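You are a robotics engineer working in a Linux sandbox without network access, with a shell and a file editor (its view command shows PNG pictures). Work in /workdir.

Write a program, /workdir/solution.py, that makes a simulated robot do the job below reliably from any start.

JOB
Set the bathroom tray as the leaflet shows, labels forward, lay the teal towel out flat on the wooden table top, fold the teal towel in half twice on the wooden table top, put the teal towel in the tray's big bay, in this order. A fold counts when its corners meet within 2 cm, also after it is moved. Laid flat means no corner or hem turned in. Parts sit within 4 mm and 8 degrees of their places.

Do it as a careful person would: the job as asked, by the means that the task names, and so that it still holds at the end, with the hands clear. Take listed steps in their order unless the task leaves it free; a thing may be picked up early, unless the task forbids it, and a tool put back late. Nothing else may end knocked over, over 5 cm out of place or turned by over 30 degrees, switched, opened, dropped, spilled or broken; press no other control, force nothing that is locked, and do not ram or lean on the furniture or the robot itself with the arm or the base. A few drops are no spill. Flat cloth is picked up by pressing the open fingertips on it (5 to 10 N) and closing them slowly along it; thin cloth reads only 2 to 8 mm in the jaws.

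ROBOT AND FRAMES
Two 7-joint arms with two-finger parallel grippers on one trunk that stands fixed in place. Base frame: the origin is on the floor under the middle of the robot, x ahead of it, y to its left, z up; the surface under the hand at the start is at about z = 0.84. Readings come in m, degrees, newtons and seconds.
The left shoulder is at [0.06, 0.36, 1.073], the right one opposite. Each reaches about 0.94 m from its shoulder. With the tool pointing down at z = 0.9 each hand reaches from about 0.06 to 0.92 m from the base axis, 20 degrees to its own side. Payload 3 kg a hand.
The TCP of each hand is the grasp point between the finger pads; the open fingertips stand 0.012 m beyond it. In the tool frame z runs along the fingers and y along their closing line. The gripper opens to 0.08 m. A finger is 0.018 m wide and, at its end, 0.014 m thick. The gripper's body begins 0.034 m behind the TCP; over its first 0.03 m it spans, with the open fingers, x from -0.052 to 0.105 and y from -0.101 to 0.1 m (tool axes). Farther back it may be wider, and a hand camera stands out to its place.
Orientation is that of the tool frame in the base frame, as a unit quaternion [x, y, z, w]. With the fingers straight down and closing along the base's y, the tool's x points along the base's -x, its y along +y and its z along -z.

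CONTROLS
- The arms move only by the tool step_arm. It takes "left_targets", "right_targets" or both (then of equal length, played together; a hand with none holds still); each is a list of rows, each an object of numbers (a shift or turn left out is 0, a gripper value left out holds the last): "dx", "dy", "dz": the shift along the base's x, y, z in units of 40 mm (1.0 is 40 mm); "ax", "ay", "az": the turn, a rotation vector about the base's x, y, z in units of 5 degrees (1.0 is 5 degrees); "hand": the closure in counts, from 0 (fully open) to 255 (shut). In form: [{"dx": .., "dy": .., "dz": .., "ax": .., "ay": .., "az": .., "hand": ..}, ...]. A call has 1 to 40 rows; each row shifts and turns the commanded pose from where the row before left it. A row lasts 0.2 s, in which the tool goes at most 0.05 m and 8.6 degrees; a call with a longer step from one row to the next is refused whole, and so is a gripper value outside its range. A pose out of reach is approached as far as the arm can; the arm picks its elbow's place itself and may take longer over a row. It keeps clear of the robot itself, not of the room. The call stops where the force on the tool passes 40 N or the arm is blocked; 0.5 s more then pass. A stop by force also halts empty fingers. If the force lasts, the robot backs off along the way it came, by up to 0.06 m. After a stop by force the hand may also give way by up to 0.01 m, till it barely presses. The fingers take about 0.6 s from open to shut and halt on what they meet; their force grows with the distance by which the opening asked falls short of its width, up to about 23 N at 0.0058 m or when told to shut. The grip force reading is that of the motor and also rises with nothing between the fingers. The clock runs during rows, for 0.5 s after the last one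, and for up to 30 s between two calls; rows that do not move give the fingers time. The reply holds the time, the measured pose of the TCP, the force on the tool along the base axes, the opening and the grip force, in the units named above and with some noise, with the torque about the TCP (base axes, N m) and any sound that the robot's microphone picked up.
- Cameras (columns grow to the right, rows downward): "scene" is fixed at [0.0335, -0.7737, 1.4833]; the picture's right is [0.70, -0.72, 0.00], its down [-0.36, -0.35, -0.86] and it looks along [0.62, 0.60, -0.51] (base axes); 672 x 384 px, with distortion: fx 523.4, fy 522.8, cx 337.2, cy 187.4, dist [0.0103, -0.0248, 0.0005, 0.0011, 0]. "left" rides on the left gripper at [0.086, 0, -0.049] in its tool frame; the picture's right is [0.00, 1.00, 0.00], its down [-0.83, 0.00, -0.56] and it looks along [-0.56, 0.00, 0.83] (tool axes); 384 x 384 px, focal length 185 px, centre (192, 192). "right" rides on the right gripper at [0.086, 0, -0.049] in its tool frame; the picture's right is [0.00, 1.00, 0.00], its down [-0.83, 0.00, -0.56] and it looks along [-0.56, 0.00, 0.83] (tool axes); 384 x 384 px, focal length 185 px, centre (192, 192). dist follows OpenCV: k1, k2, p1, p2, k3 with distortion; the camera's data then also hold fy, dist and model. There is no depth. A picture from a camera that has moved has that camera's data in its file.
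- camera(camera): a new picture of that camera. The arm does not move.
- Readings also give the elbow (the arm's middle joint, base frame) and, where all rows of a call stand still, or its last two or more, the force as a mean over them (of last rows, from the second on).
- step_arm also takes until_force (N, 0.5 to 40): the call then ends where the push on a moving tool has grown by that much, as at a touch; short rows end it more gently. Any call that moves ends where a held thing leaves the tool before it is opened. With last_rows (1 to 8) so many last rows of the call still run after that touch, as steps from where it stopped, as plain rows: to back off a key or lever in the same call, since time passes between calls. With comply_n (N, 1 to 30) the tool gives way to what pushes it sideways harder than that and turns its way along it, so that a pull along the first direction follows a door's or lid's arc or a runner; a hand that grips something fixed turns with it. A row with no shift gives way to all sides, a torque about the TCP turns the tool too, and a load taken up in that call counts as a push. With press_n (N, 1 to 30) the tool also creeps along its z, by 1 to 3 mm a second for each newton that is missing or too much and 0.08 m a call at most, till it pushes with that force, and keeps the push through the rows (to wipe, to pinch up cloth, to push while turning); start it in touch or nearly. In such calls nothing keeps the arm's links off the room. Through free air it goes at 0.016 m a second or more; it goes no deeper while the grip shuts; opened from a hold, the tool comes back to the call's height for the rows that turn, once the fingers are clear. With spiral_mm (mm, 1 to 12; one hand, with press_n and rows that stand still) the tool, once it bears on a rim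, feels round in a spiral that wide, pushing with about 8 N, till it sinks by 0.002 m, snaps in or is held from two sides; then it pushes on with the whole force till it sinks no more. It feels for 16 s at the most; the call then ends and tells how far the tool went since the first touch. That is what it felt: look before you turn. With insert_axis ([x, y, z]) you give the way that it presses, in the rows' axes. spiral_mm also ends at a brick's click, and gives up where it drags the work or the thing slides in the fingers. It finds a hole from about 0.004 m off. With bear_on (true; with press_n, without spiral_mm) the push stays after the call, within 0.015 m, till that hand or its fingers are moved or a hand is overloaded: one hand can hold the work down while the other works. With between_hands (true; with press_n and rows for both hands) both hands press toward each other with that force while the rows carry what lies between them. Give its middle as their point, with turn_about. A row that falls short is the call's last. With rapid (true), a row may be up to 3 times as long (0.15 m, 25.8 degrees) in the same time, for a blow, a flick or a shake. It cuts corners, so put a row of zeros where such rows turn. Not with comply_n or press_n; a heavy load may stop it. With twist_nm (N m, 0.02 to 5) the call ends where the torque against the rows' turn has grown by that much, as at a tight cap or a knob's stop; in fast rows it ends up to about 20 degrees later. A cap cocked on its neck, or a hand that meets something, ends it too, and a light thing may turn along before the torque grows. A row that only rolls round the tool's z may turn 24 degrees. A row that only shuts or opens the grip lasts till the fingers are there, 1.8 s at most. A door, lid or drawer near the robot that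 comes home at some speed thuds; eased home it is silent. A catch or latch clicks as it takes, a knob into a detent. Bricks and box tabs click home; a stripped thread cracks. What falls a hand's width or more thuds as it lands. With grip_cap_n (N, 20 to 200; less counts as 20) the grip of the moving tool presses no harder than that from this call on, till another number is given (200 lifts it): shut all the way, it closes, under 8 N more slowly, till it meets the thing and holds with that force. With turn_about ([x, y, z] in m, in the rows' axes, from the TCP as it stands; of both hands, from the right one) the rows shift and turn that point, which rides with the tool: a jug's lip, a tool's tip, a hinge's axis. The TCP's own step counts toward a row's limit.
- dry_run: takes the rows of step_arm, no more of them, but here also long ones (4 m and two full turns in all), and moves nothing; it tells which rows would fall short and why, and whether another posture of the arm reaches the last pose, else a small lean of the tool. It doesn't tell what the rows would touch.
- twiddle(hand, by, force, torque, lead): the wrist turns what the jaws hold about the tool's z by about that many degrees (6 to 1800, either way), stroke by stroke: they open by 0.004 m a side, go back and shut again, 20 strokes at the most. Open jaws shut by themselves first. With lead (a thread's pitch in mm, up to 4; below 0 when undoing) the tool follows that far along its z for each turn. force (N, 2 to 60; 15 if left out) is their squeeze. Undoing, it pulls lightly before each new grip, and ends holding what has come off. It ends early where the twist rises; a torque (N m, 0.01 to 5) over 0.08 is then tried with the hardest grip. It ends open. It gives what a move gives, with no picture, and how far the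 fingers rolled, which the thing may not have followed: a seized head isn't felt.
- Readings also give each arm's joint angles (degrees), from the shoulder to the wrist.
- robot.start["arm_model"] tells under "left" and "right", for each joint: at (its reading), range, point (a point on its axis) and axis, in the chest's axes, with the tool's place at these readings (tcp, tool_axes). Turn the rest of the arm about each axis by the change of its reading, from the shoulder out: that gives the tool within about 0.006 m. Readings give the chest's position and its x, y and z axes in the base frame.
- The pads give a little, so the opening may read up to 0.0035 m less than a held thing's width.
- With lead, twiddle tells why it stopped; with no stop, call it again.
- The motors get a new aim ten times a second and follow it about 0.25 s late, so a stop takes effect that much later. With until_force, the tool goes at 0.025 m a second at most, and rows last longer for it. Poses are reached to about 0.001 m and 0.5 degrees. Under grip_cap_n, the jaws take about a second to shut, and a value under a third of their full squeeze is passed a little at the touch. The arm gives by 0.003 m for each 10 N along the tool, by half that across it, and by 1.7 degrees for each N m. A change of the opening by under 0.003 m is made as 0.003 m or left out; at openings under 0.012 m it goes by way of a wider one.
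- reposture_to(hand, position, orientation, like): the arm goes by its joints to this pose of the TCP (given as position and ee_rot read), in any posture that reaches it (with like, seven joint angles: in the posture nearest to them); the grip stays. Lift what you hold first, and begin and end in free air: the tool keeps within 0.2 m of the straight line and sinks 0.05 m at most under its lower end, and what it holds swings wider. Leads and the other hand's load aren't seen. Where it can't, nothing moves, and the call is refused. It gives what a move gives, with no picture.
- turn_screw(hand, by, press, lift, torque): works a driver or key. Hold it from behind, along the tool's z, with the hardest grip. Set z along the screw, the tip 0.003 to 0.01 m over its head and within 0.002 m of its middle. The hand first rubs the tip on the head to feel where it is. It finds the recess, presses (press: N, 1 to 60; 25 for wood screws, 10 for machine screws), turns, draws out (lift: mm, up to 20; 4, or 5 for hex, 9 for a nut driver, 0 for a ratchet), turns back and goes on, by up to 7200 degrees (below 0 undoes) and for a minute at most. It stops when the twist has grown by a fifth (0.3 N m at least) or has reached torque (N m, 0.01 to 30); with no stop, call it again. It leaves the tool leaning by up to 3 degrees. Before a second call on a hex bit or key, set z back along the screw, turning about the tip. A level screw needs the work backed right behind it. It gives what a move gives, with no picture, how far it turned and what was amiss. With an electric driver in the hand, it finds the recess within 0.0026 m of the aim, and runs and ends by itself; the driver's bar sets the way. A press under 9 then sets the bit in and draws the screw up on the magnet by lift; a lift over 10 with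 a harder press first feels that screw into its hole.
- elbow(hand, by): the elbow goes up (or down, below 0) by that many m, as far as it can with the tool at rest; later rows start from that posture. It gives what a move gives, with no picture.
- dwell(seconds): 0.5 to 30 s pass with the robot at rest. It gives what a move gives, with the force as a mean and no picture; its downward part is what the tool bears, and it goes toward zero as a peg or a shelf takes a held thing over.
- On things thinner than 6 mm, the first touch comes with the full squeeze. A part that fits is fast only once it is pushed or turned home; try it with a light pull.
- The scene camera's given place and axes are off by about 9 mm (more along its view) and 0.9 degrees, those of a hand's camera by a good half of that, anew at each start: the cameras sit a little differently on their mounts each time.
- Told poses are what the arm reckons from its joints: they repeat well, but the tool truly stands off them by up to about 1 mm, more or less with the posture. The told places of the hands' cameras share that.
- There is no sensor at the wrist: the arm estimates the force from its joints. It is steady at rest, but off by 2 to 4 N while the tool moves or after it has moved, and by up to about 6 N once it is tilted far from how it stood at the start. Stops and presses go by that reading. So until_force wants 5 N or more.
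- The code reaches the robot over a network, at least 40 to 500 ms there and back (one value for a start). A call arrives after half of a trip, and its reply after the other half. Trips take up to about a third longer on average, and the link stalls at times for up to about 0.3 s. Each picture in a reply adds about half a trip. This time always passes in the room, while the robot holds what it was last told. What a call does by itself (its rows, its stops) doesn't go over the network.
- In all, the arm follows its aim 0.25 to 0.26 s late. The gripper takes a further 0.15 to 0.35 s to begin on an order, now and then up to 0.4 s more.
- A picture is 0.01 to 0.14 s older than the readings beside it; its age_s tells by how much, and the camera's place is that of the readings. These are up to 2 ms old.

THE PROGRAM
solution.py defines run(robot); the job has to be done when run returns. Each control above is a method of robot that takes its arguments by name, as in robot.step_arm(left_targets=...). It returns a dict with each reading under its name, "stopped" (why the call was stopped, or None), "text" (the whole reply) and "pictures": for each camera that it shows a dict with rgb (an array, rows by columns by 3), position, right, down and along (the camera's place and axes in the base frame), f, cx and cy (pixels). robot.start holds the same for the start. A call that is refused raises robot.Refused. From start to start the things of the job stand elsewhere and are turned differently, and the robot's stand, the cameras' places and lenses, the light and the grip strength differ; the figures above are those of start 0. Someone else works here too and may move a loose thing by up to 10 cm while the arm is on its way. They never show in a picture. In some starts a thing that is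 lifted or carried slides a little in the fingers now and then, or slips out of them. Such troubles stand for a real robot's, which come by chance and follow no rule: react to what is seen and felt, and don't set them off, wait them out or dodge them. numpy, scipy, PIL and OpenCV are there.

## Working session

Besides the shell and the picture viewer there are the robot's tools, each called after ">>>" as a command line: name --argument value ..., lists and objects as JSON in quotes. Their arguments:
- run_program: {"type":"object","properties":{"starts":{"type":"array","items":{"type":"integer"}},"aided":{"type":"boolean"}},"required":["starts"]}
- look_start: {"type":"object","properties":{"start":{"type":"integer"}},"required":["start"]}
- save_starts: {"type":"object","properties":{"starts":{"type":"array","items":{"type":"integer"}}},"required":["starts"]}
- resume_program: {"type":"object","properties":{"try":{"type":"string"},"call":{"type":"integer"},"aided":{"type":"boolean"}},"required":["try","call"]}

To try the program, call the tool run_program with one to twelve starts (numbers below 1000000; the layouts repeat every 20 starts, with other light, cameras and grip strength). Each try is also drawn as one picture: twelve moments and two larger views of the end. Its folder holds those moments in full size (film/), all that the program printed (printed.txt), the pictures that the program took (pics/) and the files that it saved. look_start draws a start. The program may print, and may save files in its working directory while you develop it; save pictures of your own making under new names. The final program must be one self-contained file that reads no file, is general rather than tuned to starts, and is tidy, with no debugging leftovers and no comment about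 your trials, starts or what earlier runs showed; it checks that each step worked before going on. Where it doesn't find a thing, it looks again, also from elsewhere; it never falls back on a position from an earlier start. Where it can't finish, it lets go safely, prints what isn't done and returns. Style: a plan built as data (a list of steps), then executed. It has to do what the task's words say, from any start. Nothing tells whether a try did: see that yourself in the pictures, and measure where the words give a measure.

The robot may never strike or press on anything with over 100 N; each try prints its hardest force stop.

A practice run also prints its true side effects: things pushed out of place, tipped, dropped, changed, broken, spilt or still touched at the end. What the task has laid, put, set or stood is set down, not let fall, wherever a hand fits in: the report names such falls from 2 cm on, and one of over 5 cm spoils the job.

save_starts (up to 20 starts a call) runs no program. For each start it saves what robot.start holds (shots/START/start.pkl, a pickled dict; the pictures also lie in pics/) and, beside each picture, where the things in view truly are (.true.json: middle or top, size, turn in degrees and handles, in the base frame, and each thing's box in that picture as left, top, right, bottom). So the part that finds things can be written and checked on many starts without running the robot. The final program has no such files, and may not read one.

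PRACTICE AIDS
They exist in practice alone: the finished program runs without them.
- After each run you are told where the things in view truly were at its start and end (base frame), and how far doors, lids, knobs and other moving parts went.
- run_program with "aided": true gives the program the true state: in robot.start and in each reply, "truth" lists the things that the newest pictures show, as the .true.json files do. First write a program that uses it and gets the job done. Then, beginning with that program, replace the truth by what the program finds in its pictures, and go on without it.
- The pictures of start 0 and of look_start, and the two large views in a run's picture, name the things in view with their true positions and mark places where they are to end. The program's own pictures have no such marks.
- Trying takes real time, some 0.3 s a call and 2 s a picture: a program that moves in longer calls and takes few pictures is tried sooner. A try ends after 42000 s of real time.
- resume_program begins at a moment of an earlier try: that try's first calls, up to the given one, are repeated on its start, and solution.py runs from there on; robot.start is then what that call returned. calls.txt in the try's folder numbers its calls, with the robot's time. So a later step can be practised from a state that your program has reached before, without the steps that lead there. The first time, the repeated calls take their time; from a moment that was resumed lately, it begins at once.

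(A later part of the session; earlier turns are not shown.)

```bash
cd /workdir; cat dev/see.py dev/find.py
```

```text
def disc(radius, corners=32):
    angles = np.arange(corners) * 2 * np.pi / corners
    return radius * np.c_[np.cos(angles), np.sin(angles)]


def slab(length, width, rounding=0.002):
    """The outline of a rectangle with rounded corners."""
    arc = turned(disc(rounding, 16), 11.25)
    return arc + np.sign(arc) * [length / 2 - rounding, width / 2 - rounding]


def solid(*levels):
    """The corners of a convex body that has these outlines at these heights."""
    return np.vstack([np.c_[outline, np.full(len(outline), z)] for outline, z in levels])


def placed(points, place):
    """The points of a thing that stands at this place: x, y, z and turn."""
    return np.c_[turned(points[:, :2], place[3]), points[:, 2]] + place[:3]


def ramp(values, low, high):
    return np.clip((values - low) / (high - low), 0.0, 1.0)


TABLE_TONES = np.array([0.12, -0.26, 5.15])

# How surely a pixel has a colour, by its redness, blueness and brightness against the table's wood.
COLOURS = {
    "orange": lambda red, blue, light: ramp(red, 0.08, 0.18) * np.maximum(
        ramp(blue, -0.35, -0.75) * ramp(light, -1.5, -1.0), ramp(blue, 0.05, -0.05) * ramp(light, -0.3, -0.1)),
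    "green": lambda red, blue, light: ramp(red, -0.2, -0.55) * ramp(blue, 0.1, -0.05),
    "pink": lambda red, blue, light: ramp(red - 0.25 * blue, -0.05, 0.08) * ramp(blue, 0.08, 0.26) * ramp(light, -1.7, -1.2),
    "blue": lambda red, blue, light: ramp(blue, 0.3, 0.55) * ramp(red, 0.2, 0.05),
    "yellow": lambda red, blue, light: ramp(blue + 3 * red, -0.12, -0.4) * ramp(red, -0.3, -0.15) * ramp(blue, -0.08, -0.25) * ramp(light, -1.3, -0.8),
    "white": lambda red, blue, light: ramp(blue - red, 0.1, 0.3) * ramp(abs(red + 0.08), 0.2, 0.1) * ramp(blue, 0.45, 0.35) * ramp(light, -0.9, -0.3),
    "label": lambda red, blue, light: ramp(blue, -0.02, 0.12) * ramp(abs(red + 0.05), 0.25, 0.12) * ramp(light, -1.9, -1.4),
    "teal": lambda red, blue, light: ramp(red, -0.15, -0.55) * ramp(blue, -0.15, 0.0) * ramp(blue, 0.5, 0.4),
    "brown": lambda red, blue, light: ramp(red + 0.4 * blue, 0.05, 0.18) * ramp(light, -0.1, -0.4),
}


class View:
    """A picture of a hand's camera, with the pose of that hand and the error of the camera's mount."""

    def __init__(self, picture, tcp, tool, opening, mount):
        self.rgb = picture["rgb"].astype(np.float32)
        self.focal = picture["f"]
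        self.centre = np.array([picture["cx"], picture["cy"]]) - 0.5
        self.told_origin = np.array(picture["position"], float)
        self.told_axes = np.array([picture["right"], picture["down"], picture["along"]], float).T
        self.tcp, self.tool = np.array(tcp, float), tool
        self.set_mount(mount)
        self.opening = opening
        self.free = ~self.hand_mask(opening)
        logs = np.log(cv2.GaussianBlur(self.rgb, (0, 0), 0.6) + 4.0)
        tones = np.dstack([logs[..., 0] - logs[..., 1], logs[..., 2] - logs[..., 1], logs[..., 1]])
        wood = self.free & np.all(np.abs(tones - TABLE_TONES) < [0.1, 0.16, 0.6], 2)
        table = np.median(tones[wood], 0) if wood.sum() > 2000 else TABLE_TONES
        gain = np.clip(TABLE_TONES[1] / table[1], 0.85, 1.4)
        self.tones = (tones - table) * [gain, gain, 1.0]
        smooth = np.where(self.free[..., None], cv2.GaussianBlur(np.sqrt(self.rgb), (0, 0), 0.6), np.float32("nan"))
        self.slopes = [cv2.Sobel(smooth, -1, *order, scale=1 / 8) for order in ((1, 0), (0, 1))]

    def colour(self, *names):
        """How surely each pixel has one of these colours; not a number where the hand hides it."""
        sure = np.max([COLOURS[name](*np.moveaxis(self.tones, 2, 0)) for name in names], 0)
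        return np.where(self.free, sure, np.nan)

    def set_mount(self, mount):
        self.origin = self.told_origin + self.told_axes @ mount[:3]
        self.axes = self.told_axes @ Rotation.from_rotvec(mount[3:]).as_matrix()

    def pixels(self, points):
        local = (points - self.origin) @ self.axes
        return self.centre + self.focal * local[..., :2] / np.maximum(local[..., 2:], 1e-3)

    def points(self, pixels, z):
        """Where the rays of these pixels meet the level z."""
        flat = (np.asarray(pixels, float) - self.centre) / self.focal
        rays = np.concatenate([flat, np.ones_like(flat[..., :1])], -1) @ self.axes.T
        return self.origin + rays * (z - self.origin[2]) / np.minimum(rays[..., 2:], -1e-3)

    def mask(self, *solids):
        covered = np.zeros(self.rgb.shape[:2], np.uint8)
        for corners in solids:
            hull = cv2.convexHull(np.clip(self.pixels(corners), -1e4, 1e4).astype(np.float32))
            cv2.fillConvexPoly(covered, np.round(hull * 16).astype(np.int32), 1, shift=4)
        return covered > 0

    def hand_mask(self, opening):
        tip = slab(0.024, 0.021) + [0.0, opening / 2 + 0.007]
        root = slab(0.030, 0.026) + [0.0, opening / 2 + 0.020]
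        fingers = [solid((tip, 0.014), (tip, -0.010)), solid((tip, 0.0), (root, -0.020), (root, -0.036))]
        parts = fingers + [f * [1, -1, 1] for f in fingers] + [solid((slab(0.05, 0.22), -0.030), (slab(0.05, 0.22), -0.07))]
        return self.mask(*(self.tcp + part @ self.tool.T for part in parts))

    def sample(self, image, pixels):
        """The image at these pixels; not a number outside it."""
        pixels = np.asarray(pixels, np.float32)
        return cv2.remap(image.astype(np.float32), pixels[..., 0], pixels[..., 1], cv2.INTER_LINEAR,
                         borderValue=(math.nan,) * 3)

    def outline(self, solids, spacing=3.0):
        """Points of the solids that lie on their joint silhouette, and its outward normals in the picture."""
        flats = [self.pixels(corners).astype(np.float32) for corners in solids]
        hulls = [cv2.convexHull(flat, returnPoints=False)[:, 0] for flat in flats]
        points, normals = [], []
        for corners, flat, hull in zip(solids, flats, hulls):
            sides = flat[np.roll(hull, -1)] - flat[hull]
            lengths = np.maximum(np.linalg.norm(sides, axis=1), 1e-6)
            ends = np.cumsum(lengths)
            stops = np.linspace(0.0, ends[-1], int(np.clip(ends[-1] / spacing, 12, 300)), endpoint=False)
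            k = np.searchsorted(ends, stops)
            share = (1.0 - (ends[k] - stops) / lengths[k])[:, None]
            near, far = hull[k], np.roll(hull, -1)[k]
            depth = np.maximum((corners - self.origin) @ self.axes[:, 2], 1e-3)[:, None]
            share = share * depth[near] / (share * depth[near] + (1 - share) * depth[far])
            spots = corners[near] * (1 - share) + corners[far] * share
            bare = np.ones(len(spots), bool)
            for other, other_hull in zip(flats, hulls):
                if other is not flat:
                    bare &= [cv2.pointPolygonTest(other[other_hull], tuple(p), True) < -1.0 for p in self.pixels(spots)]
            points.append(spots[bare])
            normals.append((sides[k][:, ::-1] * [1, -1] / lengths[k, None])[bare])
        return np.vstack(points), np.vstack(normals)

    def edges(self, image, points, normals, reach):
        """Near each point, the pixel where the image falls most steeply along the normal, and that fall."""
        steps = np.arange(-reach - 1.5, reach + 1.6, 0.5)
        start = self.pixels(points)
        line = start[:, None] + steps[:, None] * normals[:, None]
        aside = normals[:, None, ::-1] * [1, -1]
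        profile = sum(self.sample(image, line + k * aside) for k in (-1, 0, 1)) / 3
        fall = profile[:, :-4] - profile[:, 4:]
        seen = np.isfinite(fall).all(1)
        fall = np.nan_to_num(fall)
        best = np.argmax(fall[:, 1:-1] * (1.0 - 0.3 * (steps[3:-3] / reach) ** 2), 1) + 1
        before, peak, after = (fall[np.arange(len(best)), best + k] for k in (-1, 0, 1))
        nudge = np.clip(0.5 * (after - before) / np.maximum(2 * peak - before - after, 1e-6), -1, 1)
        return start + (steps[best + 2] + 0.5 * nudge)[:, None] * normals, np.where(seen, np.maximum(peak, 0.0), 0.0), seen


TRAY_OUTLINE = slab(0.28, 0.30, 0.008)
BAY_OUTLINE = slab(0.264, 0.192) + [0.0, -0.046]
TRAY_FLOOR, STRIP_TOP, TRAY_RIM = 0.006, 0.0275, 0.030
STRIP_Y = 0.0985
HOLES = ((0.110, 0.017), (0.068, 0.017), (0.026, 0.017), (-0.028, 0.028))
CAP, LABEL_BAND, LABEL_HALF_ARC = disc(0.011), (0.0303, 0.0677), 68
BOTTLE_TINTS = {"orange": (0.6, -1.0), "green": (-1.2, -0.4), "pink": (1.8, 0.8)}
PAD_SIDE, PAD_TIP = 0.0091, 0.0092


@dataclass(frozen=True, eq=False)
class Part:
    """A part of the set. A bottle's turn is the way that its label faces."""
    name: str
    kind: str
    colour: str
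    size: tuple  # length, width and height
    face: float  # the height at which its top edge shows
    grip: float  # the height of the TCP over its foot when it is held
    seat: tuple  # its place in the tray's frame, as the leaflet shows it
    sink: float  # how deep it goes into its seat

    @property
    def outline(self):
        return disc(self.size[0] / 2) if self.kind != "bar" else slab(*self.size[:2], 0.007)

    @property
    def height(self):
        return self.size[2]

    @property
    def top(self):
        """The height of the middle of its upper side."""
        return 0.004 if self is DISH else self.height

    @property
    def held(self):
        """Its width between the fingers."""
        return 0.022 if self.kind == "bottle" else self.size[1]

    @property
    def opening(self):
        return self.held + (0.018 if self.height > 0.05 else 0.014)

    def solids(self, place):
        levels = [((self.outline, 0.0), (self.outline, self.height))]
        if self.kind == "bottle":
            levels = [((self.outline, 0.0), (self.outline, 0.071), (CAP, 0.077)), ((CAP, 0.077), (CAP, self.face))]
        return [placed(solid(*level), place) for level in levels]

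    def marks(self, view, place, hidden):
        """Points on those of the part's edges that show well in this view, and their normals in the picture."""
        def ring(outline, z):
            return view.outline([placed(solid((outline, z)), place)], 2.5)

        def only(mark, keep):
            return mark[0][keep], mark[1][keep]

        tops = {"bottle": CAP, "cup": disc(0.0232), "bar": slab(self.size[0] - 0.0012, self.size[1] - 0.001, 0.007)}
        marks = [ring(tops.get(self.kind, self.outline), self.face)]
        if self.kind in ("bottle", "cup"):
            wall = view.outline(self.solids(place), 2.5)
            marks.append(only(wall, (wall[0][:, 2] > place[2] + 0.025) & (wall[0][:, 2] < place[2] + 0.094)))
        for z in LABEL_BAND if self.kind == "bottle" else ():
            arc = ring(self.outline, z)
            marks.append(only(arc, (arc[0] - place[:3])[:, :2] @ unit((view.origin - place[:3])[:2]) > 0.006))
        points, normals = (np.vstack(both) for both in zip(*marks))
        return only((points, normals), view.sample(hidden, view.pixels(points)[None])[0] < 0.5)

    def colour_in(self, view):
        """How surely each pixel shows this part, with its label or its inside."""
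        own = view.colour(self.colour)
        if self.kind == "bottle":
            return np.maximum(own, view.colour("label"))
        if self.kind == "cup":
            blobs = cv2.morphologyEx(np.uint8(own > 0.4), cv2.MORPH_CLOSE, np.ones((5, 5)))
            for blob in cv2.findContours(blobs, cv2.RETR_EXTERNAL, cv2.CHAIN_APPROX_SIMPLE)[0]:
                cv2.fillConvexPoly(blobs, cv2.convexHull(blob), 1)
            return np.maximum(own, cv2.erode(blobs, np.ones((3, 3))))
        return own


ORANGE, GREEN, PINK = (
    Part(f"{colour} bottle", "bottle", colour, (0.032, 0.032, 0.096), 0.095, 0.092, (x, STRIP_Y, TRAY_FLOOR, 180.0), 0.0215)
    for colour, (x, _) in zip(("orange", "green", "pink"), HOLES))
DISH = Part("soap dish", "bar", "white", (0.072, 0.046, 0.020), 0.020, 0.022, (-0.1038, STRIP_Y, 0.0225, 90.0), 0.005)
SOAP = Part("soap", "bar", "yellow", (0.052, 0.030, 0.020), 0.0178, 0.022, (-0.1038, STRIP_Y, 0.0265, 90.0), 0.016)
MUG = Part("mug", "cup", "blue", (0.054, 0.054, 0.082), 0.082, 0.076, (HOLES[3][0], STRIP_Y, TRAY_FLOOR, 0.0), 0.0215)
COVER = Part("mug cover", "lid", "white", (0.060, 0.060, 0.016), 0.016, 0.016, (HOLES[3][0], STRIP_Y, 0.076, 0.0), 0.012)
PARTS = (ORANGE, GREEN, PINK, MUG, SOAP, DISH, COVER)


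def local(points, place):
    """The points in the frame of a thing that stands at this place."""
    return placed(np.atleast_2d(points) - place[:3], (0.0, 0.0, 0.0, -place[3]))


def depth_inside(outline, xy):
    """How far the point lies inside the outline; negative outside."""
    return cv2.pointPolygonTest(np.float32(outline * 1000), (xy[0] * 1000.0, xy[1] * 1000.0), True) / 1000


class Chart:
    """A grid over a level patch of the room, for looking at pictures as from straight above."""

    def __init__(self, low, high, cell):
        self.low, self.cell = np.array(low, float), cell
        self.xy = np.stack(np.meshgrid(*(np.arange(a, b, cell) for a, b in zip(low, high)), indexing="ij"), -1)

    def of(self, view, image, z):
        return view.sample(image, view.pixels(np.dstack([self.xy, np.full(self.xy.shape[:2], z)])))

    def place(self, index):
        return self.low + np.asarray(index) * self.cell

    def mask(self, outline):
        covered = np.zeros(self.xy.shape[:2], np.uint8)
        cv2.fillPoly(covered, [np.round((outline - self.low)[:, ::-1] / self.cell * 16).astype(np.int32)], 1, shift=4)
        return covered > 0


def spot_tray(view):
    """The tray's rough place, or None: a brown frame of its size with dark holes along one side."""
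    chart, stencil = Chart((0.1, -0.6), (1.0, 0.6), 0.003), Chart((-0.225, -0.225), (0.226, 0.226), 0.003)
    brown = np.nan_to_num(chart.of(view, view.colour("brown"), TABLE + STRIP_TOP), nan=0.4)
    scores = []
    for turn in range(-44, 45, 4):
        inner, frame, outer = (stencil.mask(turned(slab(0.28 + k, 0.30 + k), turn)) for k in (-0.04, 0.0, 0.03))
        template = (frame & ~inner) / (frame & ~inner).sum() - (outer & ~frame) / (outer & ~frame).sum()
        match = cv2.filter2D(brown, -1, template.astype(np.float32), borderType=cv2.BORDER_CONSTANT)
        scores.append((match.max(), *chart.place(np.unravel_index(match.argmax(), match.shape)), TABLE, turn))
    return np.array(max(scores)[1:]) if max(scores)[0] > 0.45 else None


def pad_marks(view):
    """Points on the outer edges and tips of the dark finger pads, and their normals in the picture."""
    half, spread = view.opening / 2, np.linspace(0.0, 1.0, 6)
    side = np.c_[np.full(6, 0.009), np.full(6, half + PAD_SIDE), 0.007 - 0.010 * spread]
    tip = np.c_[np.full(6, 0.009), half + 0.002 + 0.005 * spread, np.full(6, PAD_TIP)]
    points = np.vstack([side, side * [1, -1, 1], tip, tip * [1, -1, 1]])
    return view.tcp + points @ view.tool.T, np.repeat([[1.0, 0.0], [-1.0, 0.0], [0.0, -1.0], [0.0, -1.0]], 6, 0)


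def fit_tray(views, tray, mount=None, reaches=(20, 12, 6, 4, 3, 2)):
    """Fits the tray's place to its edges, and the camera's mount too if a guess of it is given.

    Returns the place, the mount and the share of the holes' rims that was met."""
    rims = [solid((disc(radius) + [x, STRIP_Y], STRIP_TOP)) for x, radius in HOLES]
    frame = solid((TRAY_OUTLINE, 0.001), (TRAY_OUTLINE, TRAY_RIM - 0.002))
    x = np.r_[tray[0], tray[1], tray[3], 0.0, 0.0, [] if mount is None else mount]
    scale = np.r_[0.001, 0.001, 0.3, 1.0, 1.0, [0.001] * 3, [0.003] * 3][:len(x)]
    darks = [-np.log(view.rgb[..., 1] + 15.0) for view in views]
    images = [(np.where(view.free & (view.colour("white", "blue", "pink", "green") < 0.3), dark, np.nan), view.colour("brown"))
              for view, dark in zip(views, darks)]

    def adopt(x):
        for view in views if mount is not None else ():
            view.set_mount(x[5:])
        return np.array([x[0], x[1], TABLE, x[2]])

    def errors(x):
        place = adopt(x)
        gaps = [np.sum((view.pixels(points if kind == "pad" else placed(points, place)) - found) * normals, 1)
                + {"rim": x[3], "frame": x[4], "pad": x[3]}[kind] for view, kind, points, normals, found, _ in marks]
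        return np.concatenate([gap * mark[5] for gap, mark in zip(gaps, marks)] + [x[3:] / scale[3:] / 5])

    for reach in reaches:
        place, marks, in_sight = adopt(x), [], 0
        for view, dark, (rim_image, frame_image) in zip(views, darks, images):
            shapes = [("frame", frame_image, min(1.0, reach / 14) ** 2, view.outline([placed(frame, place)], 5.0))]
            if reach <= 6:
                shapes += [("rim", rim_image, 1.0, view.outline([placed(rim, place)], 2.0)) for rim in rims]
            if reach <= 4 and mount is not None:
                shapes.append(("pad", np.maximum(dark, -4.3), 1.0, pad_marks(view)))
            for kind, image, weight, (points, normals) in shapes:
                found, fall, seen = view.edges(image, points, normals, 2 * reach if kind == "pad" else reach)
                clear = fall > 0.12
                in_sight += seen.sum() * (kind == "rim")
                marks.append((view, kind, (points if kind == "pad" else local(points, place))[clear], normals[clear],
                              found[clear], math.sqrt(weight) * np.minimum(fall[clear] / 0.4, 1.0)))
        x = optimize.least_squares(errors, x, loss="cauchy", f_scale=reach / 6, x_scale=scale, max_nfev=15).x
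    on_rim = np.concatenate([np.full(len(mark[2]), mark[1] == "rim") for mark in marks])
    met = np.sum(np.abs(errors(x)[:len(on_rim)][on_rim]) < 0.5)
    return adopt(x), x[5:], met / max(in_sight, 60)


def spot_part(views, part, chart, base, hidden):
    """The likeliest few rough places of the part on the chart.

    For each view, hidden marks the pixels that other things take up."""
    size = np.abs(part.outline).max() + 0.02
    size -= size % chart.cell
    stencil = Chart((-size, -size), (size + 1e-4, size + 1e-4), chart.cell)
    top = CAP if part.kind == "bottle" else part.outline
    levels = [(top, 1.0), (part.outline, 0.75), (part.outline, 0.4)] if part.height > 0.05 else [(top, 1.0)]
    images = [[np.where(mask, np.nan, image) for image in (view.colour(part.colour), part.colour_in(view))]
              for view, mask in zip(views, hidden)]

    def layer(which, share):
        seen = np.array([chart.of(view, image[which], base + share * part.height) for view, image in zip(views, images)])
        return (np.nansum(seen, 0) + 0.003) / (np.isfinite(seen).sum(0) + 0.01)

    def mean_over(image, mask):
        return cv2.filter2D(np.float32(image), -1, np.float32(mask / mask.sum()))

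    layers = [layer(int(part.kind == "cup" or share < 0.7), share) for _, share in levels]
    turns, matches = range(0, 180, 10) if part.kind == "bar" else [0], []
    for turn in turns:
        match = np.mean([mean_over(image, stencil.mask(turned(outline, turn)))
                         for image, (outline, _) in zip(layers, levels)], 0)
        if len(levels) == 1:
            inside = stencil.mask(turned(top, turn))
            match -= mean_over(layers[0], ndimage.binary_dilation(inside, iterations=round(0.008 / chart.cell)) & ~inside)
        matches.append(match)
    best, places = np.max(matches, 0), []
    while len(places) < 4 and best.max() > 0.3:
        index = np.unravel_index(best.argmax(), best.shape)
        places.append(np.r_[chart.place(index), base, turns[np.argmax([match[index] for match in matches])]])
        best[np.linalg.norm(chart.xy - places[-1][:2], axis=2) < 0.018] = 0.0
    return places


def likeness(views, part, place, hidden):
    """How well the part's silhouette at this place sets its colour off from what is around it, from 0 to 1."""
    sums = np.zeros((2, 2))
    for view, mask in zip(views, hidden):
        inside = view.mask(*part.solids(place))
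        around = ndimage.binary_dilation(inside, iterations=6) & ~ndimage.binary_dilation(inside, iterations=1)
        for k, (zone, image) in enumerate(((inside, part.colour_in(view)), (around, view.colour(part.colour)))):
            values = image[zone & view.free & ~mask]
            sums[k] += values.sum(), len(values)
    return sums[0, 0] / (sums[0, 1] + 30) - sums[1, 0] / (sums[1, 1] + 10)


def edge_scores(view, points, normals):
    """For each candidate set of points, how sharp the picture's edges are across these normals."""
    pixels = view.pixels(points)
    slope = sum(view.sample(view.slopes[k], pixels) * normals[:, k, None] for k in (0, 1))
    return np.nan_to_num(np.sqrt(np.linalg.norm(slope, axis=2) + 0.05), nan=0.4).sum(1)


def fit_part(views, part, place, hidden, window=0.012):
    """Shifts and turns the part to where its edges best meet those of the pictures; also tells how well they meet."""
    place = place.copy()
    for step, count in ((0.001, round(window / 0.001)), (0.0005, 3), (0.0002, 3)):
        ticks = np.arange(-count, count + 1) * step
        shifts = np.array([(dx, dy, 0.0) for dx in ticks for dy in ticks])
        marks = [part.marks(view, place, mask) for view, mask in zip(views, hidden)]
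        scores = []
        for turn in np.arange(-3, 4) * step * 2000 if part.kind == "bar" else [0.0]:
            score = sum(edge_scores(view, placed(points - place[:3], (*place[:3], turn)) + shifts[:, None], normals)
                        for view, (points, normals) in zip(views, marks) if len(points)) + np.zeros(len(shifts))
            score -= 0.02 * np.linalg.norm(shifts, axis=1) + 1e-5 * abs(turn)
            scores.append((score.max(), *shifts[score.argmax()], turn))
        place += max(scores)[1:]
    return place, max(scores)[0] / (sum(len(points) for points, _ in marks) + 5)


def label_heading(views, part, place, hidden):
    """The way that the bottle's label faces, and whether one of its upright edges was seen well."""
    angles = np.arange(360.0)
    outward = np.array([towards(a) for a in angles])
    wall = np.array([np.c_[place[:2] + 0.016 * outward, np.full(360, place[2] + z)]
                     for z in np.linspace(LABEL_BAND[0] + 0.004, LABEL_BAND[1] - 0.005, 12)])
    votes, steps = np.zeros((2, 360))
    for view, mask in zip(views, hidden):
        sight = view.origin - wall[6]
        facing = np.sum(sight[:, :2] * outward, 1) / np.linalg.norm(sight, axis=1)
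        weight = np.maximum(facing - 0.2, 0.0) / np.linalg.norm(sight, axis=1)
        layers = np.dstack([view.colour("label") - view.colour(part.colour), view.tones[..., :2] @ BOTTLE_TINTS[part.colour]])
        band = view.sample(np.where(mask[..., None], np.nan, layers), view.pixels(wall))
        seen = np.isfinite(band).all(2)
        paper, tint = (np.where(seen[..., None], band, 0.0).sum(0) / np.maximum(seen.sum(0), 1)[:, None]).T
        weight *= seen.sum(0) >= 8
        votes += weight * (paper - 0.15)
        weight = np.minimum(np.roll(weight, 10), np.roll(weight, -10))
        steps += weight * sum(np.roll(tint, -k) - np.roll(tint, k) for k in range(1, 11)) / 10
    match = np.sign(LABEL_HALF_ARC - np.abs(wrap(angles[:, None] - angles))) @ votes
    rough = heading(outward[match >= match.max() - 0.02 * np.abs(votes).sum()].sum(0))
    sharp = ndimage.gaussian_filter1d(np.roll(steps, -LABEL_HALF_ARC) - np.roll(steps, LABEL_HALF_ARC), 2.0, mode="wrap")
    sharp[np.abs(wrap(angles - rough)) > 25] = 0.0
    return (angles[sharp.argmax()], True) if sharp.max() > 0.25 else (rough, False)
```

```bash
cd /workdir; cat dev/room.py dev/tray.py
```

```text
def shell(x, y, up, spacing):
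    """Points on the faces of a box, in the tool frame; up counts from the TCP toward the wrist."""
    ticks = [np.linspace(a, b, math.ceil((b - a) / spacing) + 1) for a, b in (x, y, up)]
    grid = np.stack(np.meshgrid(*ticks, indexing="ij"), -1)
    face = np.ones(grid.shape[:3], bool)
    face[1:-1, 1:-1, 1:-1] = False
    return grid[face] * [1, 1, -1]


HAND_BODY = np.vstack([
    shell((-0.021, 0.021), (-0.103, 0.103), (0.034, 0.055), 0.016),
    shell((-0.027, 0.027), (-0.103, 0.103), (0.065, 0.085), 0.016),
    shell((-0.033, 0.033), (-0.103, 0.103), (0.10, 0.18), 0.018),
    shell((-0.052, -0.03), (-0.02, 0.02), (0.038, 0.056), 0.014),
    shell((0.03, 0.11), (-0.018, 0.018), (0.045, 0.09), 0.016),
    solid(*((disc(0.039 if up < 0.12 else 0.046, 16), -up) for up in np.arange(0.07, 0.21, 0.015)))])


def hand_points(*openings):
    """Points on the hand with its fingers at these openings, in the tool frame."""
    finger = np.vstack([shell((-0.009, 0.009), (0.0, 0.014), (-FINGERTIP, 0.008), 0.007),
                        shell((-0.011, 0.011), (0.006, 0.026), (0.018, 0.034), 0.011)])
    return np.vstack([HAND_BODY] + [(finger + [0.0, opening / 2, 0.0]) * [1, side, 1] for opening in openings for side in (1, -1)])


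def block(place, size, rounding=0.0):
    """An upright prism with rounded corners that stands at this place."""
    return np.array([place[0], place[1], place[2] + size[2] / 2, *towards(place[3]), *np.divide(size, 2), rounding])


def clearance(points, blocks):
    """The least distance of the points from the blocks, up to 0.02 m."""
    least, low, high = 0.02, points.min(0), points.max(0)
    for x, y, z, cos, sin, half_x, half_y, half_z, rounding in blocks:
        span = np.array([abs(cos) * half_x + abs(sin) * half_y, abs(sin) * half_x + abs(cos) * half_y, half_z]) + least
        if np.any(low > (x, y, z) + span) or np.any(high < (x, y, z) - span):
            continue
        dx, dy, dz = (points - (x, y, z)).T
        over_x = np.maximum(np.abs(cos * dx + sin * dy) - half_x + rounding, 0.0)
        over_y = np.maximum(np.abs(cos * dy - sin * dx) - half_y + rounding, 0.0)
        beside = np.maximum(np.hypot(over_x, over_y) - rounding, 0.0)
        least = min(least, np.hypot(beside, np.maximum(np.abs(dz) - half_z, 0.0)).min())
    return least


def pose_clearance(p, points, blocks):
    return clearance(p[:3] + points @ tool_axes(p).T, blocks)


def reachable(hand, p):
    return wrist_distance(hand, p) <= WRIST_REACH + 0.003 and -202.0 <= wrist_turn(hand, p, p[3]) <= 112.0


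def leg_is_free(hand, a, b, points, blocks, margin):
    stops = math.ceil(np.linalg.norm((b - a)[:3]) / 0.015 + np.linalg.norm((b - a)[3:]) / 9.0)
    return all(wrist_distance(hand, p) <= WRIST_REACH + 0.008 and pose_clearance(p, points, blocks) >= margin
               for p in np.linspace(a, b, stops + 1)[1:])


def bends(start, goal, load, blocks, stops):
    """The stops on the shortest level way on which the load, given by points about its place, keeps clear."""
    nodes = np.vstack([start, stops, goal])
    lengths = np.zeros((len(nodes), len(nodes)))
    for (i, a), (j, b) in itertools.combinations(enumerate(nodes), 2):
        length = np.linalg.norm(b - a)
        line = np.c_[np.linspace(a, b, math.ceil(length / 0.01) + 1), np.zeros(math.ceil(length / 0.01) + 1)]
        room = clearance((line[:, None] + load).reshape(-1, 3), blocks)
        lengths[i, j] = (room >= 0.0045) * (length + 0.02 + 10.0 * max(0.012 - room, 0.0))
    before = csgraph.dijkstra(lengths, directed=False, indices=0, return_predecessors=True)[1]
    way, node = [], before[-1]
    while node > 0:
        way, node = [nodes[node]] + way, before[node]
    return way


def route(hand, start, goal, points, blocks, load=None, stops=None):
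    """The poses of the lowest free way from start to goal, or None. A load is carried round things by way of the stops."""
    margin = 0.009 if load is None else 0.004
    ends = [min(margin, pose_clearance(p, points, blocks) - 0.001) for p in (start, goal)]
    for level in np.arange(min(start[2], goal[2]), max(start[2], goal[2], 1.12) + 0.02, 0.02):
        first, last = (shifted(p, dz=max(level - p[2], 0.0)) for p in (start, goal))
        ways = [[]]
        if load is not None:
            ways = [bends(first[:2], last[:2], load + [0.0, 0.0, level], blocks, stops)]
            ways += sorted(stops[:, None], key=lambda way: np.linalg.norm(way - [start[:2], goal[:2]], axis=1).sum())[:10]
        for way in ways:
            middle = [np.r_[xy, level, between[3:]] for xy, between in zip(way, np.linspace(first, last, len(way) + 2)[1:])]
            path = [start, first, *middle, last, goal]
            margins = [ends[0], *[max(min(ends), 0.003)] * (len(middle) + 1), ends[1]]
            if all(leg_is_free(hand, a, b, points, blocks, least) for a, b, least in zip(path, path[1:], margins)):
                return [b for a, b in zip(path, path[1:]) if np.any(a != b)] or [goal]
    return None


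# Place and size in the tray's frame: its walls and its strip.
TRAY_BLOCKS = (((-0.136, 0.0, 0.0), (0.008, 0.30, TRAY_RIM)), ((0.136, 0.0, 0.0), (0.008, 0.30, TRAY_RIM)),
               ((0.0, -0.146, 0.0), (0.28, 0.008, TRAY_RIM)), ((0.0, 0.101, 0.0), (0.28, 0.098, TRAY_RIM)))
# What the hands keep out of beside the tray: the scale's pan, its body, the tub and the laundry in it.
KEEP_OUT = (((0.264, 0.269, 0.206), (0.324, 0.334, 0.02), 0.0), ((0.264, 0.269, 0.19), (0.29, 0.30, 0.02), 0.0),
            ((0.261, 0.27, 0.0), (0.24, 0.21, 0.16), 0.01),
            ((-0.046, 0.301, 0.0), (0.27, 0.22, 0.098), 0.01), ((-0.04, 0.31, 0.0), (0.2, 0.16, 0.14), 0.05))


REST = {"left": pose((0.34, 0.50), 1.18, -10.0), "right": pose((0.34, -0.50), 1.18, 10.0)}
LOOK_DOWN = (-34.0, 0.0)
# From where each camera looks at the tray: the TCP's place in the tray's frame, its height and its yaw.
TRAY_VIEWS = {"left": (((-0.04, 0.0), 1.08, 0.0), ((0.0, 0.03), 1.10, -100.0), ((0.03, -0.06), 1.10, -185.0)),
              "right": (((-0.03, -0.05), 1.09, 10.0), ((0.02, -0.06), 1.10, 130.0), ((-0.05, 0.05), 1.04, 80.0))}


class Eyes:
    """Takes pictures with the hands' cameras and keeps what is known of the errors of their mounts."""

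    def __init__(self, arms):
        self.arms = arms
        self.mounts = {}

    def look(self, hand):
        picture = self.arms.call("camera", camera=hand)["pictures"][hand]
        return View(picture, self.arms.now[hand + "_position"], self.arms.axes(hand), self.arms.width(hand),
                    self.mounts.get(hand, np.zeros(6)))


@dataclass
class Hold:
    """A pose in which a hand holds a part, with the room that it takes and the loose parts that are in its way."""
    pose: np.ndarray
    sweep: np.ndarray
    blockers: list
    cost: float


@dataclass
class Transfer:
    """How a hand takes a part at one place and sets it down at another."""
    hand: str
    part: Part
    goal: np.ndarray
    take: Hold
    put: Hold
    cost: float
    slides: bool = False

    @property
    def blockers(self):
        return [part for part in PARTS if part in self.take.blockers + self.put.blockers]



def backed(p, distance=None):
    """The pose, drawn back along the fingers; by default till they are clear of what they held."""
    if distance is None:
        distance = 0.04 if np.linalg.norm(p[4:]) > 10.0 else 0.075
    return shifted(p, *(-tool_axes(p)[:, 2] * distance))


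def part_block(part, place):
    return block(place, part.size, 0.005 if part.kind == "bar" else part.size[0] / 2)


class TraySetter:
    """Finds the tray and the parts, and sets each part into its seat."""

    def __init__(self, arms, eyes):
        self.arms, self.eyes = arms, eyes
        self.tray = self.first_tray = None
        self.places = {}
        self.busy = None

    # What is where

    def on_tray(self, place):
        return np.r_[placed(np.array([place[:3]], float), self.tray)[0], place[3] + self.tray[3]]

    def seat(self, part):
        return self.on_tray(part.seat)

    def is_on_strip(self, place):
        return local(place[:3], self.tray)[0, 1] > 0.06

    def floor_under(self, part, xy):
        if np.linalg.norm(xy[:2] - self.seat(part)[:2]) < 0.012:
            return self.seat(part)[2]
        return TABLE + TRAY_FLOOR * (depth_inside(TRAY_OUTLINE, local(np.r_[xy[:2], 0.0], self.tray)[0]) > 0.0)

    def is_seated(self, part):
        error = self.places[part] - self.seat(part)
        turn = {"bottle": wrap(error[3]), "bar": wrap(error[3], 180.0)}.get(part.kind, 0.0)
        return np.linalg.norm(error[:3]) < 0.003 and abs(turn) <= 4.5

    def blocks(self, without=(), tray=True):
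        if self.tray is None:
            return []
        blocks = [block((*placed(np.array([at]), self.first_tray)[0], self.first_tray[3]), size, rounding)
                  for at, size, rounding in KEEP_OUT]
        blocks += [block(self.on_tray((*at, 0.0)), size) for at, size in TRAY_BLOCKS if tray]
        return blocks + [part_block(part, place) for part, place in self.places.items() if part not in without]

    def hidden(self, views, part, place=None):
        """For each view, the pixels of the other parts that may hide this one or be taken for it."""
        def matters(view, other, there):
            if place is None or other.colour == part.colour:
                return True
            nearer = np.linalg.norm((there - view.origin[[0, 1, 2, 2]])[:2]) < np.linalg.norm(place[:2] - view.origin[:2])
            return there[2] > place[2] + 0.002 or nearer and there[2] + other.height > place[2] + 0.4 * part.height + 0.015

        return [view.mask(*(corners for other, there in self.places.items() if other is not part and matters(view, other, there)
                            for corners in other.solids(there))) for view in views]

    def locate(self, views, part, near=None, span=0.13):
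        """Looks for the part in these views, all over or near a place; tells whether it was found."""
        if near is None:
            chart, base = Chart(self.tray[:2] + (-0.19, -0.42), self.tray[:2] + (0.26, 0.15), 0.002), TABLE + 0.003
        else:
            chart, base = Chart(near[:2] - span, near[:2] + span + 0.002, 0.002), near[2]
        fits = []
        for place in [near] * (near is not None) + spot_part(views, part, chart, base, self.hidden(views, part, near)) * (span > 0):
            bonus = 0.1 * (place is near)
            place = np.r_[place[:2], self.floor_under(part, place), place[3]]
            hidden = self.hidden(views, part, place)
            place, sharpness = fit_part(views, part, place, hidden, 0.012 if span else 0.003)
            like = likeness(views, part, place, hidden)
            if like > 0.4 and like + sharpness > 1.35:
                fits.append((like + sharpness + bonus, len(fits), place, hidden, like, sharpness))
        if not fits:
            return False
        place, hidden = max(fits)[2:4]
        self.fits = fits
        if part.kind == "bottle":
            place[3], seen = label_heading(views, part, place, hidden)
            if not seen and near is not None and np.linalg.norm(place[:2] - near[:2]) < 0.01:
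                place[3] = near[3]
            self.fitted(part, place, seen)
            for hole in map(self.seat, (ORANGE, GREEN, PINK)):
                if np.linalg.norm(place[:2] - hole[:2]) < 0.008:
                    place[:2] = hole[:2]
        self.places[part] = place
        return True

    def confirm(self, hand, part):
        """Looks for the part from where the hand is; from a low side view, only at its known place."""
        return self.locate([self.eyes.look(hand)], part, self.places[part], 0.13 * (np.linalg.norm(self.arms.pose(hand)[4:]) < 15))

    def follow_tray(self, view):
        """Brings the tray's place up to date from one picture."""
        tray, _, met = fit_tray([view], self.tray, reaches=(5, 3, 2))
        if met < 0.5:
            raise Setback("the tray is not where it was")
        self.tray = tray

    # Moving about

    def use(self, hand):
        """Gets the other hand out of the way."""
        if self.busy not in (None, hand):
            self.go(self.busy, REST[self.busy], 0.08)
        self.busy = hand

    def go(self, hand, goal, opening):
        way = route(hand, self.arms.pose(hand), goal, hand_points(max(opening, self.arms.width(hand))), self.blocks())
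        if way is None:
            raise Setback(f"the {hand} hand has no free way")
        self.arms.travel({hand: way}, opening=opening, rest=1)
        self.arms.check(hand, goal)

    def view_tray(self, hand):
        """Pictures of the tray from several sides; they give its place and the error of this camera's mount."""
        self.use(hand)
        views = []
        if hand == "left":
            for xy in ((0.50, 0.06), (0.50, -0.15), (0.50, 0.27)):
                self.go(hand, in_reach(hand, pose(xy if self.tray is None else self.tray[:2] - (0.0, 0.05), 1.17, 0.0, LOOK_DOWN)), 0.08)
                views = [self.eyes.look(hand)]
                tray = spot_tray(views[0])
                if tray is not None:
                    break
            else:
                raise Setback("the tray was not found")
            self.tray = tray
            self.first_tray = tray if self.first_tray is None else self.first_tray
        for xy, z, yaw in TRAY_VIEWS[hand]:
            at = self.on_tray((*xy, 0.0, yaw))
            self.go(hand, in_reach(hand, pose(at, z, at[3])), 0.08)
            views.append(self.eyes.look(hand))
        tray, mount, met = fit_tray(views, self.tray, self.eyes.mounts.get(hand, np.zeros(6)))
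        if met < 0.6:
            raise Setback("the tray's holes were not made out")
        self.tray, self.eyes.mounts[hand] = tray, mount
        if np.linalg.norm(tray[:2] - self.first_tray[:2]) < 0.02:
            self.first_tray = tray
        return views

    def survey(self):
        """Finds the tray and all the parts."""
        views, known = self.view_tray("left"), self.places
        self.places = {}
        for part in PARTS:
            if not (part in known and self.locate(views, part, known[part], 0.0) or self.locate(views, part)):
                raise Setback(f"the {part.name} was not found")

    # Planning

    def holds(self, hand, part, place, pitch, offsets, on_top=False):
        """The holds on the part at this place, by their yaw against its turn; on its top, the fingers are shut."""
        on_strip = self.is_on_strip(place)
        under = [other for other, there in self.places.items() if np.linalg.norm(there[:2] - place[:2]) < 0.01]
        loose = [other for other in self.places if other not in (part, *under) and not self.is_on_strip(self.places[other])]
        fixed = self.blocks((part, *loose, *under), tray=not on_strip or pitch > 0)
        points, found = hand_points(0.0) if on_top else hand_points(part.held, part.opening), {}
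        z = place[2] + (part.top + FINGERTIP if on_top else part.grip)
        for offset in offsets:
            yaw = easy_yaw(hand, place, place[3] + offset)
            p = pose(place[:2] - 0.004 * (pitch > 40) * towards(yaw), z, yaw, pitch * towards(yaw))
            way = [p, (p + backed(p)) / 2, backed(p), shifted(p, dz=0.028)]
            if not all(reachable(hand, q) for q in way):
                continue
            sweep = np.vstack([q[:3] + points @ tool_axes(q).T for q in way])
            rooms = {other: clearance(sweep, [part_block(other, self.places[other])]) for other in loose}
            blockers = [other for other in loose if rooms[other] < 0.004]
            room = min([clearance(sweep, fixed)] + [rooms[other] for other in loose if other not in blockers])
            if room >= 0.003:
                cost = 4e4 * max(0.012 - room, 0.0) ** 2 + abs(wrist_turn(hand, p, yaw) + 45.0) / 400
                found[offset] = Hold(p, sweep, blockers, cost)
        return found

    def plan(self, part, goal, hands, pitches=(0,), any_turn=False):
        """The best transfer of the part to the goal, or None."""
        place, options = self.places[part], []
        offsets = (0, 180) if part.kind == "bar" else range(0, 360, 15)
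        for (rank, hand), pitch in itertools.product(enumerate(hands), pitches):
            puts = self.holds(hand, part, goal, pitch, offsets)
            takes = self.holds(hand, part, place, pitch, offsets if puts else ())
            for (offset, take), (other, put) in itertools.product(takes.items(), puts.items()):
                turn = put.pose[3] - take.pose[3]
                cost = take.cost + put.cost + 3.0 * (rank + len({*take.blockers, *put.blockers})) + pitch / 30
                cost += (abs(turn) + abs(take.pose[3] - self.arms.pose(hand)[3])) / 300 + pitch * max(put.pose[3] - 35, take.pose[3] - 35, 0) / 400
                if part.kind == "bottle":
                    cost += abs(abs(wrap(offset - 180)) - 45) / 120 + abs(wrap(other - offset)) / 10
                if any_turn or part.kind != "bottle" or other == offset:
                    options.append(Transfer(hand, part, np.r_[goal[:3], place[3] + turn], take, put, cost))
        return min(options, key=lambda option: option.cost, default=None)

    def onward(self, part):
        """The transfer that takes the part toward its seat.

        The scale leaves no room over the far holes: a bottle goes into the near hole first, and on with the hand leaning."""
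        if part.kind != "bottle":
            return self.plan(part, self.seat(part), ("right", "left"))
        if not self.is_on_strip(self.places[part]):
            return self.plan(part, self.seat(PINK), HANDS, any_turn=True)
        return self.plan(part, self.seat(part), ("left",), (0, 25, 35, 45, 50), any_turn=part is PINK)

    def aside(self, part, needs):
        """A transfer of the part to a spot in or beside the bay where it is clear of the first need, and of the others if it can be."""
        others = [part_block(other, there) for other, there in self.places.items() if other is not part]
        spots = []
        for x, y in itertools.product(np.linspace(-0.09, 0.09, 7), (-0.19, *np.linspace(-0.10, 0.01, 5))):
            spot = self.on_tray((x, y, TRAY_FLOOR * (y > -0.15), part.seat[3]))
            rooms = [min(clearance(hold.sweep, [part_block(part, spot)]) for hold in (need.take, need.put)) for need in needs]
            elbow_room = clearance(placed(solid((part.outline, 0.01)), spot), others)
            if all(room >= 0.012 for room in rooms[:1]) and elbow_room >= 0.008:
                cost = 2.0 * sum(room < 0.012 for room in rooms) + 2.5 * (y < -0.15) - 80 * elbow_room
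                spots.append((cost + 4 * np.linalg.norm(spot[:2] - self.places[part][:2]), x, y, spot))
        hands = sorted(HANDS, key=lambda hand: hand != self.busy)
        options = [(cost + transfer.cost, k, transfer) for k, (cost, _, _, spot) in enumerate(sorted(spots)[:6])
                   if (transfer := self.plan(part, spot, hands, any_turn=True))]
        return min(options)[2] if options else None

    def slide(self, part):
        """A slide that frees a flat part from beside a wall, or None."""
        place, options = self.places[part], []
        hand = min(HANDS, key=lambda hand: hand != self.busy)
        offsets = (0, 180) if part.kind == "bar" else range(0, 360, 45)
        body, blocks = solid((part.outline, 0.01)), self.blocks([part])
        takes = self.holds(hand, part, place, 0, range(0, 360, 30), on_top=True)
        for distance, angle in itertools.product((0.015, 0.03), range(0, 360, 45)):
            goal = place + [*(distance * towards(self.tray[3] + angle)), 0.0, 0.0]
            if min(clearance(placed(body, place + share * (goal - place)), blocks) for share in (0.5, 1.0)) < 0.002:
                continue
            grips = self.holds(hand, part, goal, 0, offsets).values()
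            for (offset, put), grip in itertools.product(self.holds(hand, part, goal, 0, takes, on_top=True).items(), grips):
                cost = sum(hold.cost + 3.0 * len(hold.blockers) for hold in (takes[offset], put, grip)) + 20 * distance
                options.append(Transfer(hand, part, goal, takes[offset], put, cost, slides=True))
        return min(options, key=lambda option: option.cost, default=None)

    def next_transfer(self, part):
        """What to move next so that the part gets into its seat: the part itself, or what is in its way."""
        later = [self.onward(other) for other in (DISH, SOAP) if other is not part and not self.is_seated(other)]
        transfer, moved = self.onward(part) or self.aside(part, []), part
        for _ in range(3):
            if transfer is None and moved.height < 0.05:
                transfer = self.slide(moved)
            if transfer is None:
                break
            if not transfer.blockers:
                return transfer
            moved = transfer.blockers[0]
            transfer = self.aside(moved, [need for need in (transfer, *later) if need])
        raise Setback(f"no grip on the {part.name} was found")

    def way(self, transfer, take, put):
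        """The poses by which the part, held at the first pose, comes to just over the second, or None."""
        part, place = transfer.part, self.places[transfer.part]
        start, over = (shifted(p, dz=part.sink * self.is_on_strip(at) + 0.008) for p, at in ((take, place), (put, transfer.goal)))
        if self.is_on_strip(place) and self.is_on_strip(transfer.goal):
            return [start, over]
        load = placed(solid(*((part.outline[::2], z) for z in (0.0, min(part.height, 0.07)))), place) - take[:3]
        stops = np.array([self.on_tray((x, y, 0.0, 0.0))[:2] for x in np.linspace(-0.135, 0.135, 7) for y in (0.08, 0.02, -0.045, -0.11)])
        points = np.vstack([hand_points(part.held), load @ tool_axes(take)])
        way = route(transfer.hand, shifted(start, dz=0.004), shifted(over, dz=0.006), points, self.blocks([part]), load, stops)
        return way and [shifted(start, dz=0.004), *way, over]

    # Doing

    def approach(self, wanted):
        """Brings a hand over what is to be moved next and makes sure of its place from there."""
        transfer = self.next_transfer(wanted)
        for _ in range(5):
            hand, part = transfer.hand, transfer.part
            if hand not in self.eyes.mounts:
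                self.view_tray(hand)
            self.use(hand)
            self.go(hand, backed(transfer.take.pose), part.opening)
            if not self.confirm(hand, part):
                self.survey()
            before, transfer = transfer, self.next_transfer(wanted)
            change = transfer.take.pose - before.take.pose
            if (transfer.hand, transfer.part) == (hand, part) and np.linalg.norm(change[:3]) < 0.012 and np.abs(change[3:]).max() < 35:
                break
        return transfer

    def take(self, transfer):
        hand, part, at = transfer.hand, transfer.part, transfer.take.pose
        self.arms.move({hand: [backed(at, 0.04), backed(at, 0.028)]}, step=0.03)
        if self.arms.move({hand: at}, step=0.005, until_force=8)["stopped"]:
            raise Setback(f"the fingers met something at the {part.name}")
        self.arms.grip([hand], [(part.opening + 2 * part.held) / 3, 0.0])
        if abs(self.arms.width(hand) - part.held) > 0.005:
            raise Setback(f"the {part.name} is not in the fingers")

    def carry(self, transfer):
        """Takes the part to just over its goal and returns the pose at which it will stand there."""
        hand, part, held_at = transfer.hand, transfer.part, self.arms.pose(transfer.hand)
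        error = held_at - transfer.take.pose
        put = shifted(transfer.put.pose, *(error[:2] @ towards(held_at[3]) * towards(transfer.put.pose[3])), error[2])
        way = self.way(transfer, held_at, put)
        if way is None:
            self.arms.grip([hand], part.opening)
            raise Setback(f"the {part.name} has no free way")
        del self.places[part]
        self.arms.move({hand: way}, step=0.03, rest=1)
        self.arms.check(hand, way[-1])
        self.inhand(transfer, self.eyes.look(hand))
        return put

    def drag(self, transfer):
        """Slides the part along under the shut fingertips."""
        hand, at = transfer.hand, transfer.take.pose
        self.arms.move({hand: shifted(at, dz=0.008)}, step=0.03, opening=0.0, rest=2)
        self.arms.move({hand: shifted(at, dz=-0.005)}, step=0.002, until_force=6)
        self.arms.move({hand: self.arms.pose(hand) + transfer.put.pose - at}, step=0.005, press_n=6)
        self.places[transfer.part] = transfer.goal
        self.arms.move({hand: backed(transfer.put.pose)}, step=0.03)
        self.arms.grip([hand], transfer.part.opening)

    def set_down(self, transfer, put):
        hand, part = transfer.hand, transfer.part
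        sink = part.sink * self.is_on_strip(transfer.goal)
        lowest = shifted(put, dz=0.006 if part is SOAP and sink else -0.002)
        for nudge in [(0.0, 0.0)] + [radius * towards(put[3] + a) for radius in (0.0014, 0.003) for a in (0, 180, 90, 270)]:
            self.arms.move({hand: shifted(put, *nudge, sink + 0.004)}, step=0.01)
            self.arms.move({hand: shifted(lowest, *nudge)}, step=0.002, until_force=6)
            self.landed(transfer, put, nudge)
            if not sink or self.arms.pose(hand)[2] - max(put[2], lowest[2]) < 0.55 * sink:
                break
        else:
            raise Setback(f"the {part.name} does not go into its place")
        self.arms.grip([hand], [part.held + 0.004, part.opening])
        self.places[part] = transfer.goal
        self.arms.move({hand: backed(self.arms.pose(hand))}, step=0.03, rest=1)

    def inspect(self, hand, part):
        """Makes sure of where the part stands after it was set down."""
        place = self.places[part]
        found = self.confirm(hand, part)
        if part.kind == "bottle" and np.linalg.norm(place[:2] - self.seat(part)[:2]) < 0.01:
            for yaw in (65.0, -60.0):
                self.go(hand, in_reach(hand, pose(place[:2] - turned((0.05, 0.0), self.tray[3] + yaw), 1.0 if yaw > 0 else 1.08, self.tray[3] + yaw)), part.opening)
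                found = self.confirm(hand, part)
        if not found:
            self.survey()

    def set(self, part):
        """Sets the part into its seat."""
        for _ in range(8):
            if self.is_seated(part):
                return
            transfer = self.approach(part)
            if transfer.slides:
                self.drag(transfer)
            else:
                self.take(transfer)
                self.set_down(transfer, self.carry(transfer))
            self.inspect(transfer.hand, transfer.part)
        if not self.is_seated(part):
            raise Setback(f"the {part.name} does not sit as it should")
```

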